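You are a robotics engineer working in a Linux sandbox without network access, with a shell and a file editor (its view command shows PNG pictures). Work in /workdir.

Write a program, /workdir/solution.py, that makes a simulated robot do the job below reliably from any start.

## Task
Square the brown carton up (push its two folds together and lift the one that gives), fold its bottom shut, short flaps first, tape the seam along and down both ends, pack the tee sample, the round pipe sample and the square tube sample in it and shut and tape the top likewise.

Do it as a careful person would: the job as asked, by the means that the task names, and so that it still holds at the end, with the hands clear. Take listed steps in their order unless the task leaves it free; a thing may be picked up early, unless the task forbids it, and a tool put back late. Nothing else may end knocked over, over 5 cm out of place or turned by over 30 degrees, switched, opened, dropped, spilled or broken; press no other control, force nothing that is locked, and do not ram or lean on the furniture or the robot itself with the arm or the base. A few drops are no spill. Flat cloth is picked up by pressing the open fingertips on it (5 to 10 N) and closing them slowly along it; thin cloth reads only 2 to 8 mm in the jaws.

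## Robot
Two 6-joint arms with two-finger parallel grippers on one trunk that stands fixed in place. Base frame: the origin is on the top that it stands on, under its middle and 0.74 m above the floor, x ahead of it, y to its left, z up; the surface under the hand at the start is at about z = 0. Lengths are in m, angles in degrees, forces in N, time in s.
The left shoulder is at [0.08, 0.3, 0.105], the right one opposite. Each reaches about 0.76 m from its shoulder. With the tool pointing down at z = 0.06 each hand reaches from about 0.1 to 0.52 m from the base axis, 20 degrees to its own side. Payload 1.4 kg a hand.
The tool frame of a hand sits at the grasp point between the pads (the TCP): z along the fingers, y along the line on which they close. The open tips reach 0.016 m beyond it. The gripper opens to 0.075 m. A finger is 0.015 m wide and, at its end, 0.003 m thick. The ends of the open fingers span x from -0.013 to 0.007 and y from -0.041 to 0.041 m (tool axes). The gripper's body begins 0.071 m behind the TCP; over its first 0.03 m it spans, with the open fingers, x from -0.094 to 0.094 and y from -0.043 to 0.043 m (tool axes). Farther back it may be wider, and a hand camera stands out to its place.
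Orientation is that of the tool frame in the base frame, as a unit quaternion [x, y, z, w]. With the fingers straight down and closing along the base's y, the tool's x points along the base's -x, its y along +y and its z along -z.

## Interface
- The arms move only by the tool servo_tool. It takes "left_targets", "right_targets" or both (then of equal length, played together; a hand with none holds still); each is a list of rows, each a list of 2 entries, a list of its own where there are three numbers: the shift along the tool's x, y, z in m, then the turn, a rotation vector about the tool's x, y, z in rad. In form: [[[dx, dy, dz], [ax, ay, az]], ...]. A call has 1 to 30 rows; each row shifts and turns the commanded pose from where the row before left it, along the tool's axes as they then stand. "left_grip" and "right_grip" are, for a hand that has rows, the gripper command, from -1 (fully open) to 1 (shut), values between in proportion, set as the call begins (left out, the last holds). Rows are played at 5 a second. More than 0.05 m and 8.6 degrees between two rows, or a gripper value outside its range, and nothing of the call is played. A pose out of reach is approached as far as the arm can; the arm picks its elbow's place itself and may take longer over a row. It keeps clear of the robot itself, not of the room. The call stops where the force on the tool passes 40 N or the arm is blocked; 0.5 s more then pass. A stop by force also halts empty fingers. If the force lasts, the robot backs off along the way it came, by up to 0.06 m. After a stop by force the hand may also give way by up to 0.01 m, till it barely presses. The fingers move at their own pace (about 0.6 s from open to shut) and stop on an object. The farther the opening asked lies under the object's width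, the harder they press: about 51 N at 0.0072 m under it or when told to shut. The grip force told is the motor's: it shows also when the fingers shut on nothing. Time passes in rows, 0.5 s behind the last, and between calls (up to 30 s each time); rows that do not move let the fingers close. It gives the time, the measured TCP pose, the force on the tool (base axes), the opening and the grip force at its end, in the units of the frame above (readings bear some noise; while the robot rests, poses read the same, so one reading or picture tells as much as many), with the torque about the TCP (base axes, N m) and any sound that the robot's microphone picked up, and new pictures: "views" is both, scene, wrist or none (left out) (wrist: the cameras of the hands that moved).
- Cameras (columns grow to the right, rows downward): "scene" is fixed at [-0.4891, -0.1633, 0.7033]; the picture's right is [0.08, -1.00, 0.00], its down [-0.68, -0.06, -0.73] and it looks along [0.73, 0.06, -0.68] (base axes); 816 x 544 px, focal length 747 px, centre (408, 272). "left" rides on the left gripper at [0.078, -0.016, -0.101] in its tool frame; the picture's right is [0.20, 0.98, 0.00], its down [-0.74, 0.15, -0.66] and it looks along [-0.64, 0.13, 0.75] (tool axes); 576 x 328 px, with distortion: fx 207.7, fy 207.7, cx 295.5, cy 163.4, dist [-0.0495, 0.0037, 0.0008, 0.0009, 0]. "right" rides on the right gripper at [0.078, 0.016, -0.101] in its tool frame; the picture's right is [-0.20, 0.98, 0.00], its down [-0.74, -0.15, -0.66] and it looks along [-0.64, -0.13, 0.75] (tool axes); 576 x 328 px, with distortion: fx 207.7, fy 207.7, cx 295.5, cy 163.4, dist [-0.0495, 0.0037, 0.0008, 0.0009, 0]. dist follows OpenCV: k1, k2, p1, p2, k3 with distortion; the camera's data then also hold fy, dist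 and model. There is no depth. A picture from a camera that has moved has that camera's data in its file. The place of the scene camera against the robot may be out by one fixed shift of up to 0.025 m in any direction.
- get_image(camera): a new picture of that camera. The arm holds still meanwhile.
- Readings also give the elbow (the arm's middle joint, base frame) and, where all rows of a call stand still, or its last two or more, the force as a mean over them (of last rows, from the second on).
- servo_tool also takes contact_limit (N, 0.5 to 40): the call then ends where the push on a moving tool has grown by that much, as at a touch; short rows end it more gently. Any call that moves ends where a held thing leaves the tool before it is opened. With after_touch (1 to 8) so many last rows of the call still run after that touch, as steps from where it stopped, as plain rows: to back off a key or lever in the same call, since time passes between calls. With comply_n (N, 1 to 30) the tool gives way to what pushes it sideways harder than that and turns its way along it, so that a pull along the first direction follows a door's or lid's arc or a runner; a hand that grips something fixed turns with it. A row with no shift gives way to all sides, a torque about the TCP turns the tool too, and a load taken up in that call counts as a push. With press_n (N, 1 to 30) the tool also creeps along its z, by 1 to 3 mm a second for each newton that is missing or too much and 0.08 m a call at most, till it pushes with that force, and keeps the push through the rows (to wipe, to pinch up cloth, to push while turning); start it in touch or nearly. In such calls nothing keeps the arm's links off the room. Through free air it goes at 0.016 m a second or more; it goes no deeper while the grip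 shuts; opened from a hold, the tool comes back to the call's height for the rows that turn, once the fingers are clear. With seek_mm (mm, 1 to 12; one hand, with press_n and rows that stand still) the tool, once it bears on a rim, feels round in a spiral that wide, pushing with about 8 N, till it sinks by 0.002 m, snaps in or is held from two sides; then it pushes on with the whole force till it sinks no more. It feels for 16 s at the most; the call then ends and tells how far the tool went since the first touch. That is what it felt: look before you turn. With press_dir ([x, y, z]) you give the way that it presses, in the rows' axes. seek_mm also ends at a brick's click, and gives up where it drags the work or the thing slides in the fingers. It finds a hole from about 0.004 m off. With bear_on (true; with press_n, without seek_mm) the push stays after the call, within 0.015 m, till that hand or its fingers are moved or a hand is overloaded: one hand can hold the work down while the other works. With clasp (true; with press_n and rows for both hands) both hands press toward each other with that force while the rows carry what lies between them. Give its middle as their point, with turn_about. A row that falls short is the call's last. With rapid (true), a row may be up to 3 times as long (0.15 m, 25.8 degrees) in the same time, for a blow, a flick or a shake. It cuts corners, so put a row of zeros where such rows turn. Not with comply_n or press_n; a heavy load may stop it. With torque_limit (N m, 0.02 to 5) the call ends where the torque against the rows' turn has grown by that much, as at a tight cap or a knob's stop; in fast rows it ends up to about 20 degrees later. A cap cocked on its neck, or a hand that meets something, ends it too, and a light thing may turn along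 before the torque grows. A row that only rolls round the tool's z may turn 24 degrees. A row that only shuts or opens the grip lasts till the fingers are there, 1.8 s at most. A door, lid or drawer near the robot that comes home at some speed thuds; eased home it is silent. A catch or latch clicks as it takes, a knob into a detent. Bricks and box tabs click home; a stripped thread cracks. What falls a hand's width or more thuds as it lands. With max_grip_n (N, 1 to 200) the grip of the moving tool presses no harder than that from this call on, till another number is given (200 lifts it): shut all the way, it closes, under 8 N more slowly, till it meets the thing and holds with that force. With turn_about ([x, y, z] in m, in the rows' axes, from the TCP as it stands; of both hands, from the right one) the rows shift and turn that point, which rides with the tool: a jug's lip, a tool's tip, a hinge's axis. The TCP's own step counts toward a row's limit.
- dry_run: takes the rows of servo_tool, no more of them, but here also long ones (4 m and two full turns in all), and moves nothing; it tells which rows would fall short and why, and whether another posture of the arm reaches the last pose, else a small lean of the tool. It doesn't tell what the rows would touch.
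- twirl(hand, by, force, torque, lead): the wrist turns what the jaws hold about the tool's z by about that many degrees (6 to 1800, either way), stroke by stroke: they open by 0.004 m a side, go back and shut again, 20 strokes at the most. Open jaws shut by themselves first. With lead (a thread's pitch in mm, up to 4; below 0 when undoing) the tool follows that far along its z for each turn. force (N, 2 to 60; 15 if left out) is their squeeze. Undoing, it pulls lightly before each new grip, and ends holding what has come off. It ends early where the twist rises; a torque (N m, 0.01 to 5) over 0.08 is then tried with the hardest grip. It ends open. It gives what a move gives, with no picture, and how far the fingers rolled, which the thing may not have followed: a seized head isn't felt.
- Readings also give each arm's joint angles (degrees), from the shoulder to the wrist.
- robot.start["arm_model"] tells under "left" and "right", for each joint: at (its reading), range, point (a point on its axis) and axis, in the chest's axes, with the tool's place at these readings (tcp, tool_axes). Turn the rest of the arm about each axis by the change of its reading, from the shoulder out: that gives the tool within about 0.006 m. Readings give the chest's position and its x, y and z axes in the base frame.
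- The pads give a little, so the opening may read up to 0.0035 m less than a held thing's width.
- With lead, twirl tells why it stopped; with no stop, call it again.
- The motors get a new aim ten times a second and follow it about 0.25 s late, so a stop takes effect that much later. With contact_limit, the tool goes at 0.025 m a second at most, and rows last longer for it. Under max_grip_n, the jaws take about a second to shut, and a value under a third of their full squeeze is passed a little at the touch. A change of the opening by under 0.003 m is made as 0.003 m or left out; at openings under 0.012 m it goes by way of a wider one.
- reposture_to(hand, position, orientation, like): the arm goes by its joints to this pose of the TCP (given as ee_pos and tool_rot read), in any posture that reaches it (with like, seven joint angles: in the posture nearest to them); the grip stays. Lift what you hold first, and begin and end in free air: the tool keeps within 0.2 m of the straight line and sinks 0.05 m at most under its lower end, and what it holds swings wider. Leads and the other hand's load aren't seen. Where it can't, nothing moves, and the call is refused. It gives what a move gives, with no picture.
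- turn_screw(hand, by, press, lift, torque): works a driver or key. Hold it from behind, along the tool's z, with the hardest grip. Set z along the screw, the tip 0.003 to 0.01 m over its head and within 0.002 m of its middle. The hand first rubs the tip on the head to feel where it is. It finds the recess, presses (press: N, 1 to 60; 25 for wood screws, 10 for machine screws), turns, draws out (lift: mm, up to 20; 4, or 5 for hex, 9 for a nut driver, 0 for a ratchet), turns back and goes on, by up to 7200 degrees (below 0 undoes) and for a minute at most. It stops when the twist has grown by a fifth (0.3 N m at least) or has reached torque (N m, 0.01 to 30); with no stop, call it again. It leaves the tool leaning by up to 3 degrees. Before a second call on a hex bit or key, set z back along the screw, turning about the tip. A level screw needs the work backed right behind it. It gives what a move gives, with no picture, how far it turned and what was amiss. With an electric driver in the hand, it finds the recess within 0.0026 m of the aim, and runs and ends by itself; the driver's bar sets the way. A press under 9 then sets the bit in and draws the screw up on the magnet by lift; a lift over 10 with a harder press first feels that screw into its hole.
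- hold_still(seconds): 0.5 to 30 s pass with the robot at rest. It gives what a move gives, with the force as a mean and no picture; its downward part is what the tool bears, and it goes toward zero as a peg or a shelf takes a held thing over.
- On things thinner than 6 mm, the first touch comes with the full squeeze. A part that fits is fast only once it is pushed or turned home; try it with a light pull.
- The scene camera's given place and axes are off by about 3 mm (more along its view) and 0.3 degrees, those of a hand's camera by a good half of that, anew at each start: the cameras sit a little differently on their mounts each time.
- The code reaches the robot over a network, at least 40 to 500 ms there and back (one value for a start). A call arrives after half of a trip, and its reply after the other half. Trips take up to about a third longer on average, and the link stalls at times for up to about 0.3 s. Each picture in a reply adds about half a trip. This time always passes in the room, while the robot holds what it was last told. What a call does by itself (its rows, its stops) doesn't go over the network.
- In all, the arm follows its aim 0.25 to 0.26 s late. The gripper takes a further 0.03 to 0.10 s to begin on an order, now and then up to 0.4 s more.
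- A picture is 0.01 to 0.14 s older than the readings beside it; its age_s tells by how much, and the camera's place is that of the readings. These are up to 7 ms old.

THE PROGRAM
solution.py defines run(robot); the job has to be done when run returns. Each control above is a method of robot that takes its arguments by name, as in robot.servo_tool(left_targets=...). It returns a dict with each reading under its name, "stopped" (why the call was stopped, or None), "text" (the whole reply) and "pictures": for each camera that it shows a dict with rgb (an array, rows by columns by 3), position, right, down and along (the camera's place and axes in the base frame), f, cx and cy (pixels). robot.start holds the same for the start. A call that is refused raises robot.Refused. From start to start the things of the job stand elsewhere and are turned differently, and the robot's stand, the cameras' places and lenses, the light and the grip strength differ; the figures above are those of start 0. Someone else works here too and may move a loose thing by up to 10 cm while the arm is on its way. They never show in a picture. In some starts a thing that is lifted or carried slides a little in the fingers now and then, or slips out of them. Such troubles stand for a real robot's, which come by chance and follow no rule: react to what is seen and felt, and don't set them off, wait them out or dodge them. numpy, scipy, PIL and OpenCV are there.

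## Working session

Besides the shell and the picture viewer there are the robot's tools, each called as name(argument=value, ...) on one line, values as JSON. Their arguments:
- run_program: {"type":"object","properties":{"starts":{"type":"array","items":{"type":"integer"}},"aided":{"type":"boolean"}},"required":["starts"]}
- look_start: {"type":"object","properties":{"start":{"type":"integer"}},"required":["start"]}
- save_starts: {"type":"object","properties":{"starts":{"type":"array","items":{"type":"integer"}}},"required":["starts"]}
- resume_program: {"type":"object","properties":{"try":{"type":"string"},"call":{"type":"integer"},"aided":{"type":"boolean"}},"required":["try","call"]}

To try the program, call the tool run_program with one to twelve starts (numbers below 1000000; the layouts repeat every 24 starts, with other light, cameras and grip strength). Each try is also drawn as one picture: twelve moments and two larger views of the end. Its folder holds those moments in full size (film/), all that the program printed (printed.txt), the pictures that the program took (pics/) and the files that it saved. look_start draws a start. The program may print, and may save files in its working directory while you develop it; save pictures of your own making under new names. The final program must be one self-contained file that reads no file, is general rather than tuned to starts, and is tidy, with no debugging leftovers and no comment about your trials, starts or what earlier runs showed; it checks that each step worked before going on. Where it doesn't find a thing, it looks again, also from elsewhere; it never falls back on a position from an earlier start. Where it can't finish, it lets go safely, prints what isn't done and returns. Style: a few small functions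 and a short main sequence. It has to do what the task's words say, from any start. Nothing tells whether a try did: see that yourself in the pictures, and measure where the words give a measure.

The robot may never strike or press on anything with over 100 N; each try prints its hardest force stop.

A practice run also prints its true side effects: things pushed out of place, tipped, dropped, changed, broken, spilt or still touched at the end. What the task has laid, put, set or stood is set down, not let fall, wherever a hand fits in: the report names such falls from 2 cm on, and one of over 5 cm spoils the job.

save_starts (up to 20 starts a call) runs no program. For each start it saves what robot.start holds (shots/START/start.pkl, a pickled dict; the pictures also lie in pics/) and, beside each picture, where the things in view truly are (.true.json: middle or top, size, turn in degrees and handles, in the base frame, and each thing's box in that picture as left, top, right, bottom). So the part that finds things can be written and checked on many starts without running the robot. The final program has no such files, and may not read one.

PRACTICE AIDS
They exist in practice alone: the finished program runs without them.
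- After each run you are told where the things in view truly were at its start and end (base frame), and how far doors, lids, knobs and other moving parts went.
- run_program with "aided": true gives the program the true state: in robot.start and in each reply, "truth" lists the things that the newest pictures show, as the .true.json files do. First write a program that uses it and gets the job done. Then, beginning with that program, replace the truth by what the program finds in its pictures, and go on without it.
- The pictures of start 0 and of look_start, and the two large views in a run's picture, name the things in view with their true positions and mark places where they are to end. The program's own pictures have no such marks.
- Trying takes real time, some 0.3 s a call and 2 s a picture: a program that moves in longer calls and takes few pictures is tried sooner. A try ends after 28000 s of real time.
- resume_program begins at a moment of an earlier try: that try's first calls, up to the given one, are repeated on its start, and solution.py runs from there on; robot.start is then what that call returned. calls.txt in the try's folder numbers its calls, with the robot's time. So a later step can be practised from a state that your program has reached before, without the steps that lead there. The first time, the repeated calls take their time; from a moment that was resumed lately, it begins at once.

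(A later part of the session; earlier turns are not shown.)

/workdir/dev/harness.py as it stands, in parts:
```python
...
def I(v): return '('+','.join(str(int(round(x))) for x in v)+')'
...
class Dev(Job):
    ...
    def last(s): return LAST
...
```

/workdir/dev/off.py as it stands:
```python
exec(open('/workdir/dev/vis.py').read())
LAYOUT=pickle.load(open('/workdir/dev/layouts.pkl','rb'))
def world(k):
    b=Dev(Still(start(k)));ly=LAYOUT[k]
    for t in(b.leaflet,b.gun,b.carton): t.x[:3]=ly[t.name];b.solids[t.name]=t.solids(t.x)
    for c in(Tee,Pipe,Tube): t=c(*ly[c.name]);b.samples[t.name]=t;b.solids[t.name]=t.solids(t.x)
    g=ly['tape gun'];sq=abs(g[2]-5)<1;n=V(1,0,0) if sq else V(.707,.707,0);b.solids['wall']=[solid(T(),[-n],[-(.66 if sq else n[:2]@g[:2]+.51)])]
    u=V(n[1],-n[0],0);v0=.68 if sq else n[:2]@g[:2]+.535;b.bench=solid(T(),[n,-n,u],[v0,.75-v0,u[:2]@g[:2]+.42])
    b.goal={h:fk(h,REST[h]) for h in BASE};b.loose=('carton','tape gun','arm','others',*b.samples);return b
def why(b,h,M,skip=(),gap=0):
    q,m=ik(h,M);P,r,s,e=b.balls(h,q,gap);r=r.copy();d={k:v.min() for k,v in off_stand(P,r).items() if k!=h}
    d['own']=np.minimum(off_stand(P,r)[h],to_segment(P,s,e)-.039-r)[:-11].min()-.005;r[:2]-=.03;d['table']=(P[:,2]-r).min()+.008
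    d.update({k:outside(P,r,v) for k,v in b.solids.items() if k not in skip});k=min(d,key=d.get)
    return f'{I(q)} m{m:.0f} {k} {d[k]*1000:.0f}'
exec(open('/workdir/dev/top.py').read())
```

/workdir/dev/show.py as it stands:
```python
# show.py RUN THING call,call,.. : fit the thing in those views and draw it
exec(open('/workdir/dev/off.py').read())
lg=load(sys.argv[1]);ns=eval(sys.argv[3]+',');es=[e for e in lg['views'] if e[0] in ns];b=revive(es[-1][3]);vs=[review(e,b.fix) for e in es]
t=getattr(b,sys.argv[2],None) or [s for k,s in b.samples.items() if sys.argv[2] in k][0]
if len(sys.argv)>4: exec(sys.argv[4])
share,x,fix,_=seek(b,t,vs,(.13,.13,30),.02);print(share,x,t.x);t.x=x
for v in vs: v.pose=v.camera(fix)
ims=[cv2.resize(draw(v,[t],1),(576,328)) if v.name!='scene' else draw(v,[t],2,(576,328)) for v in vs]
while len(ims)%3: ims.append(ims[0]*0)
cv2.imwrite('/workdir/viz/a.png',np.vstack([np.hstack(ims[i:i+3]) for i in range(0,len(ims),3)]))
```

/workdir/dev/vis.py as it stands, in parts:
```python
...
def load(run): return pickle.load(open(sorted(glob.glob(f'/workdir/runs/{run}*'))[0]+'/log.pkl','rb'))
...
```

```bash
cd /workdir; for x in "4 1637" "6 1780" "4 647"; do set -- $x; echo "-- $x"; sed -n "/== aside @$2/,/#spot/p" runs/086_start$1/printed.txt | grep " ro " | tail -12 | head -10 | cut -c1-100; done; echo; sed -n "/== held @790/,/#aside/p" runs/086_start9/printed.txt | cut -c1-100
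```

```text
-- 4 1637
#1657 (105,10,54,0,6) ro (103,-1,12) F (-6,1,-3) Y-1 lean-0 d(4,-2,-3) C(2,-1)-0 rip
#1659 (110,10,54,0,6) ro (107,-1,11) F (-6,1,-4) Y-1 lean-0 d(4,-2,-3) C(2,-1)-0
#1661 (115,10,54,0,6) ro (115,0,11) F (-6,1,-2) Y-1 lean0 d(3,-2,-2) C(2,-1)-0
#1663 (120,10,54,0,6) ro (129,1,2) F (-3,0,-4) Y1 lean-1 d(4,-1,-3) C(2,-1)-0
#1665 (130,-15,42,0,0) ro (136,-3,-18) F (-1,-2,0) Y-4 lean0 d(3,-2,-4) C(2,-1)-0
#1667 (126,-15,38,-2,1) ro (130,2,-23) F (1,-1,1) Y1 lean-0 d(4,-2,-3) C(2,-1)-0
#1669 (126,-17,38,-4,1) ro (127,3,-24) F (3,0,1) Y-0 lean0 d(6,-2,-4) C(2,-1)-0
#1671 (126,-38,38,-4,1) ro (127,1,-43) F (4,2,1) Y-1 lean0 d(6,-2,-4) C(2,-1)-0
#1673 (126,-63,38,-4,1) ro (128,-1,-66) F (4,1,1) Y-4 lean1 d(5,-2,-4) C(2,-1)-0
#1675 (126,-63,46,-4,0) ro (127,-2,-63) F (10,-1,-6) Y-5 lean1 d(5,-2,-3) C(2,-1)-0 snap, rip
-- 6 1780
#1798 (119,4,54,0,6) ro (100,-2,7) F (-3,8,-1) Y16 lean-8 d(0,-2,3) C(2,-4)-0 rip
#1800 (124,4,54,0,6) ro (127,-11,3) F (-8,4,-4) Y1 lean-4 d(1,-4,2) C(2,-4)-0
#1802 (129,4,54,0,6) ro (147,-5,-9) F (-3,1,-2) Y1 lean-3 d(2,-5,1) C(2,-4)-0
#1804 (130,-20,42,0,0) ro (132,-1,-28) F (0,-1,0) Y4 lean-3 d(2,-5,0) C(2,-4)-0
#1806 (126,-20,38,-2,1) ro (125,1,-32) F (1,-2,1) Y3 lean-3 d(3,-6,0) C(2,-4)-0
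#1808 (126,-22,38,-4,1) ro (123,1,-33) F (4,0,2) Y4 lean-3 d(5,-5,1) C(2,-4)-0
#1810 (126,-43,38,-4,1) ro (123,0,-53) F (3,0,1) Y2 lean-2 d(5,-6,0) C(2,-4)-0
#1812 (126,-68,38,-4,1) ro (123,-1,-76) F (3,-1,1) Y1 lean-2 d(5,-6,1) C(2,-4)-0 snap, rip
#1814 (126,-68,46,-4,0) ro (123,-2,-73) F (10,-1,-6) Y-0 lean-2 d(5,-5,0) C(2,-4)-0
#1816 (126,-68,54,-4,0) ro (122,-4,-70) F (10,-1,-3) Y-2 lean-1 d(6,-4,1) C(2,-4)-0 snap
-- 4 647
#667 (108,11,54,0,6) ro (107,-1,12) F (-4,-1,-4) Y2 lean-2 d(6,0,-2) C(3,-1)0
#669 (113,11,54,0,6) ro (114,-1,12) F (-3,0,-5) Y1 lean-2 d(6,-1,-2) C(3,-1)0
#671 (118,11,54,0,6) ro (126,2,2) F (-3,-1,-5) Y6 lean-3 d(6,0,-3) C(3,-1)0
#673 (130,-13,42,0,0) ro (132,-3,-11) F (-1,-2,1) Y0 lean-2 d(6,-1,-3) C(3,-1)0
#675 (126,-13,38,-2,1) ro (124,3,-13) F (0,-2,1) Y6 lean-3 d(6,-1,-3) C(3,-1)0
#677 (126,-15,38,-4,1) ro (122,1,-13) F (5,2,1) Y4 lean-2 d(8,0,-3) C(3,-1)0
#679 (126,-36,38,-4,1) ro (122,0,-34) F (4,2,1) Y-1 lean-1 d(8,-1,-3) C(3,-1)0 rip
#681 (126,-61,38,-4,1) ro (122,-1,-59) F (3,1,0) Y1 lean-1 d(7,0,-3) C(3,-1)0 rip
#683 (126,-61,46,-4,0) ro (121,-1,-56) F (5,2,-9) Y1 lean-1 d(7,0,-4) C(3,-1)0
#685 (126,-61,54,-4,0) ro (121,-1,-56) F (6,1,-10) Y2 lean-1 d(8,0,-3) C(2,-1)0 snap

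== held @790 t1478 W87.4 B94/90/90/90 T1/?/0/? C(319,-210,126)(-52,0,-90)
#791 (-126,-60,93,0,0) ro (-131,-1,-56) F (-7,0,-1) Y9 lean-1 d(4,6,0) C(2,1)0
#792 (-126,-60,93,2,0) ro (-130,0,-57) F (-9,-2,-2) Y6 lean0 d(4,5,1) C(2,1)0
#793 (-126,-60,93,5,0) ro (-129,0,-58) F (-10,-2,0) Y5 lean0 d(3,5,2) C(2,1)0
#794 (-126,-60,93,5,0) ro (-129,0,-58) F (-11,-1,0) Y5 lean0 d(3,5,2) C(2,1)0
#795 (-126,-45,92,5,-2) ro (-129,0,-39) F (-6,2,-8) Y9 lean-1 d(3,6,2) C(3,1)0 rip
#796 (-126,-28,92,5,-2) ro (-129,-1,-25) F (-5,2,-11) Y6 lean0 d(3,6,2) C(3,1)0
#797 (-129,-16,90,4,-2) ro (-129,0,-10) F (-5,3,-10) Y10 lean-1 d(3,7,1) C(3,1)0 rip
#798 (-129,-12,90,4,-2) ro (-129,0,-9) F (-3,2,-10) Y9 lean-0 d(3,7,1) C(3,1)0
#799 (-129,-8,90,4,-2) ro (-128,-1,-1) F (-4,3,-9) Y7 lean0 d(3,6,1) C(3,1)0
#800 (-129,-4,90,4,-2) ro (-125,0,2) F (-3,1,-9) Y8 lean-0 d(3,6,1) C(3,1)0
#801 (-129,0,90,4,-2) ro (-116,0,9) F (-2,2,-6) Y7 lean0 d(4,6,1) C(3,1)0
#802 (-85,9,80,0,9) ro (-91,3,9) F (-5,1,8) Y15 lean-2 d(5,6,2) C(3,0)1
#804 (-60,9,72,0,10) ro (-66,3,7) F (-3,0,8) Y12 lean-1 d(6,7,4) C(3,0)0
#aside (-46,39)
```

```bash
cd /workdir; sed -n '/== s2/,/NOT FOUND/p' runs/086_start5/printed.txt | tail -8 | cut -c1-150; python3 dev/show.py 086_start5 carton 274,275,276 "t=t.but(FOLDING,88,height=BOTTOM_UP)"; cp viz/a.png viz/b.png; python3 dev/show.py 086_start5 carton 274,275,276 "t=t.but(flat(.324,-.132,-46),84,height=BOTTOM_UP)"; python3 -c "
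import cv2,numpy as np;cv2.imwrite('viz/a.png',np.vstack([cv2.imread('viz/b.png'),cv2.imread('viz/a.png')]))"
```

```text
#245 find carton 3v 0.87 (314,-259,-98,93,-1,1,2,0)  err (0,-1)(0,1)
#253 find carton 3v 0.89 (313,-256,-97,92,0,1,2,-1)  err (-1,2)(0,-1)
#262 nip |l p(213,-202,158) e(1,0,2) a(-1,0,0) F(-2,7,3) g2 W92.3 B0/-0/0/1 T1/0/?/0 C(315,-254,79)(-98,0,0)
#264 lean |l p(217,-163,149) e(0,-2,0) a(0,-1,0) F(0,-6,0) g2 W107.9 B0/-0/0/1 T1/0/?/0 C(318,-234,75)(-97,0,0)
#265 back |l p(214,-200,157) e(1,2,1) a(0,-1,0) F(0,7,2) g2 W92.2 B0/-0/0/1 T1/0/?/0 C(318,-251,79)(-97,0,0)
#270 over |l p(344,-119,243) e(1,1,0) a(0,0,0) F(-1,-1,-6) g2 W90.0 B0/-0/0/-2 T1/0/?/0 C(299,-191,130)(-50,0,-88)
#271 down |l p(343,-117,236) e(0,2,5) a(0,0,0) F(3,-6,8) g2 W89.4 T1/0/?/0 C(298,-191,127)(-50,0,-90)
#276 NOT FOUND carton 3v
0.5983263598326359 [  0.2994  -0.1921 -50.5678  90.7019   0.7876   0.7093   0.2857   0.7094] [  0.31    -0.2    -50.      88.      -0.2438   0.6941   2.3541  -0.8404]
0.606694560669456 [  0.2993  -0.1921 -50.5762  90.6739   0.7731   0.746    0.2534   0.5888] [  0.324   -0.132  -46.      84.      -0.2438   0.6941   2.3541  -0.8404]
```

View /workdir/viz/a.png

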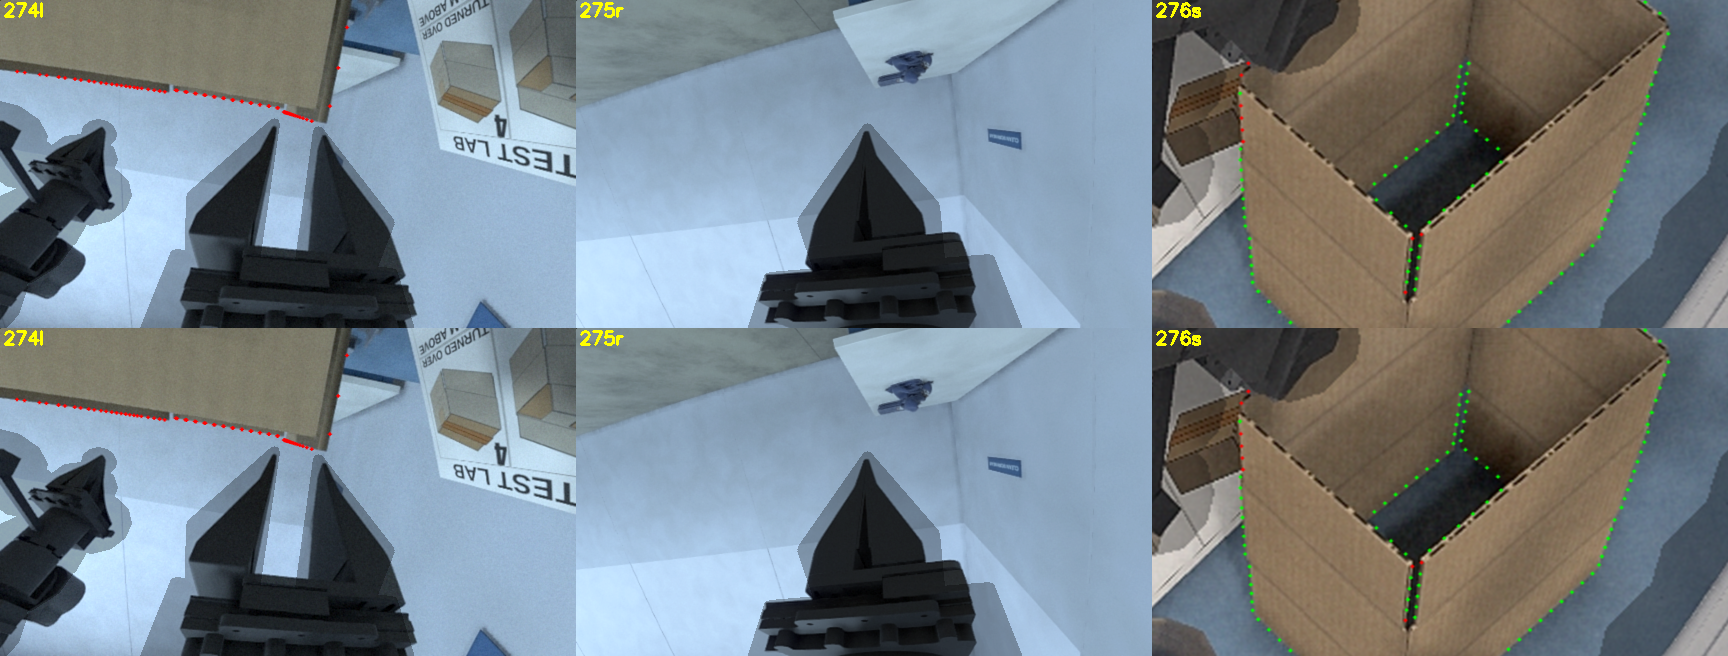

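```bash
cd /workdir; cat > dev/wb.py <<'P'
exec(open('/workdir/dev/vis.py').read())
import glob
for d in sorted(glob.glob('/workdir/runs/086*')):
    vs=pickle.load(open(d+'/log.pkl','rb'))['views'];last={};o={}
    for n,name,p,s in vs:
        w,t=s['tints'][name]
        if name not in last or abs(np.log(t/last[name])).max()>.04: o.setdefault(name,[]).append(f'{n}:{w:.2f}{I(np.log(t[::2])*100)}');last[name]=t
    print(d[-8:],*[k[0]+' '+' '.join(v) for k,v in o.items()],sep=' | ')
P
python3 dev/wb.py
```

```text
6_start0 | s 0:0.36(-2,2) | r 0:0.40(-3,3) | l 0:0.13(0,1)
6_start1 | s 0:0.28(2,1) | r 0:0.27(-1,3) | l 0:0.25(-2,1)
_start11 | s 0:0.26(5,1) | r 0:0.43(0,2) | l 0:0.45(-2,5)
_start13 | s 0:0.29(1,-1) | r 0:0.29(-2,2) | l 0:0.16(4,-1)
_start19 | s 0:0.22(2,0) | r 0:0.28(2,0) | l 0:0.29(0,1)
6_start2 | s 0:0.34(-2,0) | r 0:0.42(-2,0) | l 0:0.26(-2,1)
_start23 | s 0:0.20(-3,3) | r 0:0.33(-5,3) | l 0:0.24(4,-1) 60:0.48(-14,11)
6_start3 | s 0:0.22(1,-2) | r 0:0.38(1,-2) | l 0:0.13(3,-3) 76:0.43(-16,9) 209:0.45(3,-3)
6_start4 | s 0:0.32(-3,5) | r 0:0.40(-1,4) | l 0:0.12(-9,11)
6_start5 | s 0:0.26(1,-3) | r 0:0.40(3,-4) 252:0.68(-16,9) | l 0:0.12(10,-6) 274:0.64(-11,8)
6_start6 | s 0:0.28(1,7) | r 0:0.38(-3,7) | l 0:0.09(4,5)
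6_start9 | s 0:0.36(-4,8) | r 0:0.45(-1,8) | l 0:0.19(1,3)
```

```bash
cd /workdir && wc -l src/*.py && cat src/a_geo.py
```

```text
  284 src/a_geo.py
  204 src/b_see.py
  312 src/c_bot.py
  208 src/d_things.py
  133 src/e_survey.py
  182 src/f_handle.py
  272 src/g_square.py
  155 src/h_flaps.py
  156 src/i_tape.py
  202 src/j_bench.py
   42 src/k_pack.py
   54 src/y_main.py
 2204 total
"""Square a flat carton up, shut and tape its bottom, pack three samples, shut and tape its top."""
from contextlib import suppress
from copy import copy
from itertools import combinations, product

import cv2
import numpy as np
from scipy.linalg import block_diag
from scipy.spatial import ConvexHull
from scipy.spatial.transform import Rotation

rad, deg, norm = np.radians, np.degrees, np.linalg.norm


class Trouble(Exception):
    """A step did not work."""


class Blocked(Trouble):
    """A hand cannot get where it should; nothing has moved."""


# ---------------------------------------------------------------- geometry (m, degrees, 4x4 poses)

def V(*a):
    return np.stack(np.broadcast_arrays(*a), -1).astype(float)


def unit(v):
    return np.asarray(v, float) / norm(v)


def wrap(a, period=360):
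    return (a + period / 2) % period - period / 2


def turn(axis, angle):
    i, j = (axis + 1) % 3, (axis + 2) % 3
    M = np.zeros(np.shape(angle) + (3, 3))
    M[..., axis, axis] = 1
    M[..., i, i] = M[..., j, j] = np.cos(rad(angle))
    M[..., j, i] = np.sin(rad(angle))
    M[..., i, j] = -M[..., j, i]
    return M


def rx(a):
    return turn(0, a)


def ry(a):
    return turn(1, a)


def rz(a):
    return turn(2, a)


def rot(v):
    return Rotation.from_rotvec(v).as_matrix()


def rotvec(M):
    return Rotation.from_matrix(M).as_rotvec()


def T(p=(0, 0, 0), axes=np.eye(3)):
    M = np.zeros(np.broadcast_shapes(np.shape(p)[:-1], np.shape(axes)[:-2]) + (4, 4))
    M[..., :3, :3], M[..., :3, 3], M[..., 3, 3] = axes, p, 1
    return M


def inv(M):
    return np.linalg.inv(M)


def xf(M, P):
    """Points P, given in the frame (or frames) M, in the outer frame."""
    P = np.asarray(P, float)
    return P @ np.swapaxes(M[..., :3, :3], -1, -2) + (M[..., None, :3, 3] if P.ndim > 1 else M[..., :3, 3])


def shift(M, d):
    return T(d) @ M


def frame(z, x):
    z = unit(z)
    x = unit(np.asarray(x, float) - z * (z @ np.asarray(x, float)))
    return np.stack([x, np.cross(z, x), z], 1)


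def flat(x, y, yaw, z=0):
    return T(V(x, y, z), rz(yaw))


def yaw_of(M):
    return deg(np.arctan2(M[1, 0], M[0, 0]))


def lerp(A, B, t):
    return T(A[:3, 3] + (B[:3, 3] - A[:3, 3]) * t, A[:3, :3] @ rot(rotvec(A[:3, :3].T @ B[:3, :3]) * t))


def dist(A, B):
    return norm(A[:3, 3] - B[:3, 3]), deg(norm(rotvec(A[:3, :3].T @ B[:3, :3])))


def line(A, B, step=.03, angle=7):
    d, a = dist(A, B)
    n = max(1, int(np.ceil(max(d / step, a / angle))))
    return [lerp(A, B, (i + 1) / n) for i in range(n)]


def to_segment(P, A, B):
    d = (B - A)[..., None, :]
    P = P - A[..., None, :]
    t = np.clip((P * d).sum(-1) / (d * d).sum(-1), 0, 1)
    return norm(P - t[..., None] * d, axis=-1)


def solid(M, normals, offsets):
    """A convex obstacle: its outward normals and their offsets."""
    N = np.asarray(normals, float) @ M[:3, :3].T
    return N, np.asarray(offsets, float) + N @ M[:3, 3]


def box(M, lo, hi):
    return solid(M, np.vstack([np.eye(3), -np.eye(3)]), np.r_[hi, -np.asarray(lo)])


def outside(P, radii, solids):
    """How far the balls P stay outside the solids."""
    gaps = [((P @ N.T - d).max(-1) - radii).min(-1) for N, d in solids]
    return np.min(gaps + [np.ones(P.shape[:-2])], 0)


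def grid(*axes):
    return np.array(np.meshgrid(*axes), float).reshape(len(axes), -1).T


def optimise(score, middle, span, step, count):
    """The numbers within the span around the middle for which score(*numbers) is highest."""
    rng = np.random.default_rng(0)
    tries = middle + np.vstack([0 * span, rng.uniform(-1, 1, (count, len(span))) * span])
    for size in (.8, .55, .35, .2, .1, 0):
        best = tries[np.argsort(-score(*tries.T))[:30]]
        tries = np.vstack([best, np.repeat(best, 12, 0) + rng.normal(size=(12 * len(best), len(span))) * step * size])
        tries = np.clip(tries, middle - span, middle + span)
    return tries[0]


def choose(room, usual, span, enough=.025):
    """Numbers near the usual ones for which room(*numbers) is enough, or else as large as can be."""
    usual, span = V(*usual), V(*span)
    return optimise(lambda *x: np.minimum(room(*x), enough) - .008 * norm((V(*x) - usual) / span, axis=-1),
                    usual, span, span / 3, 800)


# ---------------------------------------------------------------- the arms

L, R = 'left', 'right'
OTHER = {L: R, R: L}
BUILT = {L: V(.06, .3, .105), R: V(.06, -.3, .105)}
BASE = dict(BUILT)                              # where the arms stand by the latest pictures
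LO = {L: V(-173, -88, 2, -88, -88, -118), R: V(-148, -88, 2, -88, -88, -118)}
HI = {L: V(148, 118, 175, 88, 88, 118), R: V(173, 118, 175, 88, 88, 118)}
UPPER, FORE, BEND, LINK = .264, np.hypot(.245, .06), deg(np.arctan2(.06, .245)), .074
FLANGE, REACH = ry(90), V(.044, 0, .1663)
STIFF = V(80, 80, 80, 10, 10, 10)               # N m per rad
BIAS = V(3, 3, 3, 12, 12, 6)                    # the most by which a joint's aim is corrected
END = V(.002, 0, .016)                          # the end of the shut fingers
TIP = T(-END)
X, Y, Z = np.eye(3)


def pointing(head, pitch, roll=0):
    """Axes of a tool that points toward head and down by pitch; unrolled, its camera is underneath."""
    return rz(head) @ ry(pitch) @ rx(roll) @ FLANGE


def tip(S, p, *angles):
    """The tool pose that has the fingers' end at p, pointing so, in the frame S."""
    return S @ T(p, pointing(*angles)) @ TIP


def chain(h, q):
    """Tool pose and shoulder, elbow and the two wrist points, for one or many sets of joint angles."""
    q1, q2, q3, q4, q5, q6 = np.moveaxis(q, -1, 0)
    A = rz(q1)
    B = A @ ry(q2 + q3 + q4 - 90)
    s = BASE[h] + A[..., 0] * .02
    e = s + (A @ ry(q2))[..., 2] * UPPER
    w = e + (A @ ry(q2 + q3 - BEND))[..., 2] * FORE
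    c = w + B[..., 0] * LINK
    axes = B @ rz(-q5) @ rx(q6) @ FLANGE
    return T(c + axes @ REACH, axes), s, e, w, c


def fk(h, q):
    return chain(h, np.asarray(q, float))[0]


def ik(h, M):
    """Joint angles for one or many tool poses, and how far they stay within the limits."""
    M = np.asarray(M)
    c = M[..., :3, 3] - M[..., :3, :3] @ REACH - BASE[h]
    q1 = deg(np.arctan2(c[..., 1], c[..., 0]))
    A = rz(-q1) @ M[..., :3, :3] @ FLANGE.T
    q5 = -deg(np.arcsin(np.clip(A[..., 1, 0], -1, 1)))
    pitch = wrap(deg(np.arctan2(-A[..., 2, 0], A[..., 0, 0])) - 60) + 60
    A = rz(q5) @ ry(-pitch) @ A
    radius = np.hypot(c[..., 0], c[..., 1])
    out = radius - .02 - LINK * np.cos(rad(pitch))
    up = c[..., 2] + LINK * np.sin(rad(pitch))
    span = np.hypot(out, up)
    g = np.arccos(np.clip((span ** 2 - UPPER ** 2 - FORE ** 2) / (2 * UPPER * FORE), -1, 1))
    q2 = deg(np.arctan2(out, up) - np.arctan2(FORE * np.sin(g), UPPER + FORE * np.cos(g)))
    q3 = deg(g) + BEND
    q = np.stack([q1, q2, q3, pitch + 90 - q2 - q3, q5, deg(np.arctan2(A[..., 2, 1], A[..., 1, 1]))], -1)
    return q, np.min([np.minimum(q - LO[h], HI[h] - q).min(-1), (UPPER + FORE - span) * 1000, (radius - .05) * 400], 0)


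def jacobian(h, q):
    M, s, e, w, c = chain(h, q)
    side = rz(q[..., 0])[..., 1]
    axes, points = (np.stack(np.broadcast_arrays(*rows), -1) for rows in (
        (Z, side, side, side, np.cross(side, c - w) / LINK, M[..., :3, 2]), (BASE[h], s, e, w, c, c)))
    return np.concatenate([np.cross(axes, M[..., :3, 3:] - points, axis=-2), axes], -2)


def lead(h, q, force, at=END):
    """By how much the joints must be aimed beyond q to exert the force at this point of the tool."""
    force, arm = np.broadcast_arrays(force, fk(h, q)[..., :3, :3] @ at)
    wrench = np.concatenate([force, np.cross(arm, force)], -1)
    return deg((wrench[..., None] * jacobian(h, q)).sum(-2) / STIFF)


def slack(q):
    """How far friction leaves each joint behind its aim. It grows with the weight that the joint bears."""
    out = np.sin(rad(np.cumsum(q[..., 1:4], -1) - (0, BEND, 0)))
    borne = abs(out @ [(0, 1, 0, 0, 0, 0), (0, .53, .65, 0, 0, 0), (0, .15, .2, .45, 0, 0)])
    return V(.36, .2, .3, .85, .82, .8) + borne


def joint_line(h, a, b, pace):
    """Tool poses along a straight line of the joints."""
    probe = fk(h, np.linspace(a, b, 21))
    n = 20 / pace * max(max(d / .04, t / 7.5) for d, t in map(dist, probe, probe[1:]))
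    return list(fk(h, np.linspace(a, b, int(n) + 3))[1:])


def hand_balls(h, gap):
    """Centres and radii of balls that fill the hand, the two fingertips first."""
    g, k = gap / 2, .016 if h == R else -.016
    half = [(0, g, .004, .011), (-.018, g + .005, -.04, .026), (-.06, .025, -.074, .035)]
    return np.array([(x, y * side, z, r) for x, y, z, r in half for side in (1, -1)]
                    + [(.08, k, -.11, .024), (.03, 0, -.1, .02), (-.044, 0, -.14, .04)])


def skim(h, axes, normal):
    """By how many degrees the shut hand stands off a face with this normal that its fingertips touch."""
    k = .016 if h == R else -.016
    corners = np.vstack([grid([.007, -.06], [-.027, .027], [-.052]), grid([-.094], [-.043, .043], [-.065]),
                         grid([.1], [k - .022, k + .022], [-.1])]) - END
    return deg(np.arcsin(((corners / norm(corners, axis=1)[:, None]) @ np.swapaxes(axes, -1, -2) @ normal).min(-1)))


def arm_balls(h, q, hand):
    """Centres and radii of balls that fill the hand (first) and the arm, with shoulder and elbow."""
    M, s, e, w, c = chain(h, q)
    links = [c, w] + [e + (w - e) * t for t in np.arange(0, 1, .17)] + [s + (e - s) * t for t in (.2, .45, .7)]
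    P = np.concatenate([xf(M, hand[:, :3]), np.stack(links, -2)], -2)
    return P, np.r_[hand[:, 3], .042, .042, [.035] * 9], s, e


def stand():
    """Ends and radii of the camera post and of the feet of the arms."""
    return {'foot': (0 * Z, .055 * Z, .048), 'pole': (.1 * Z, V(-.195, 0, .6), .035),
            **{h: (p - .105 * Z, p - .015 * Z, .065) for h, p in BASE.items()}}


def off_stand(P, radii):
    return {k: to_segment(P, a, b) - r - radii for k, (a, b, r) in stand().items()}
```

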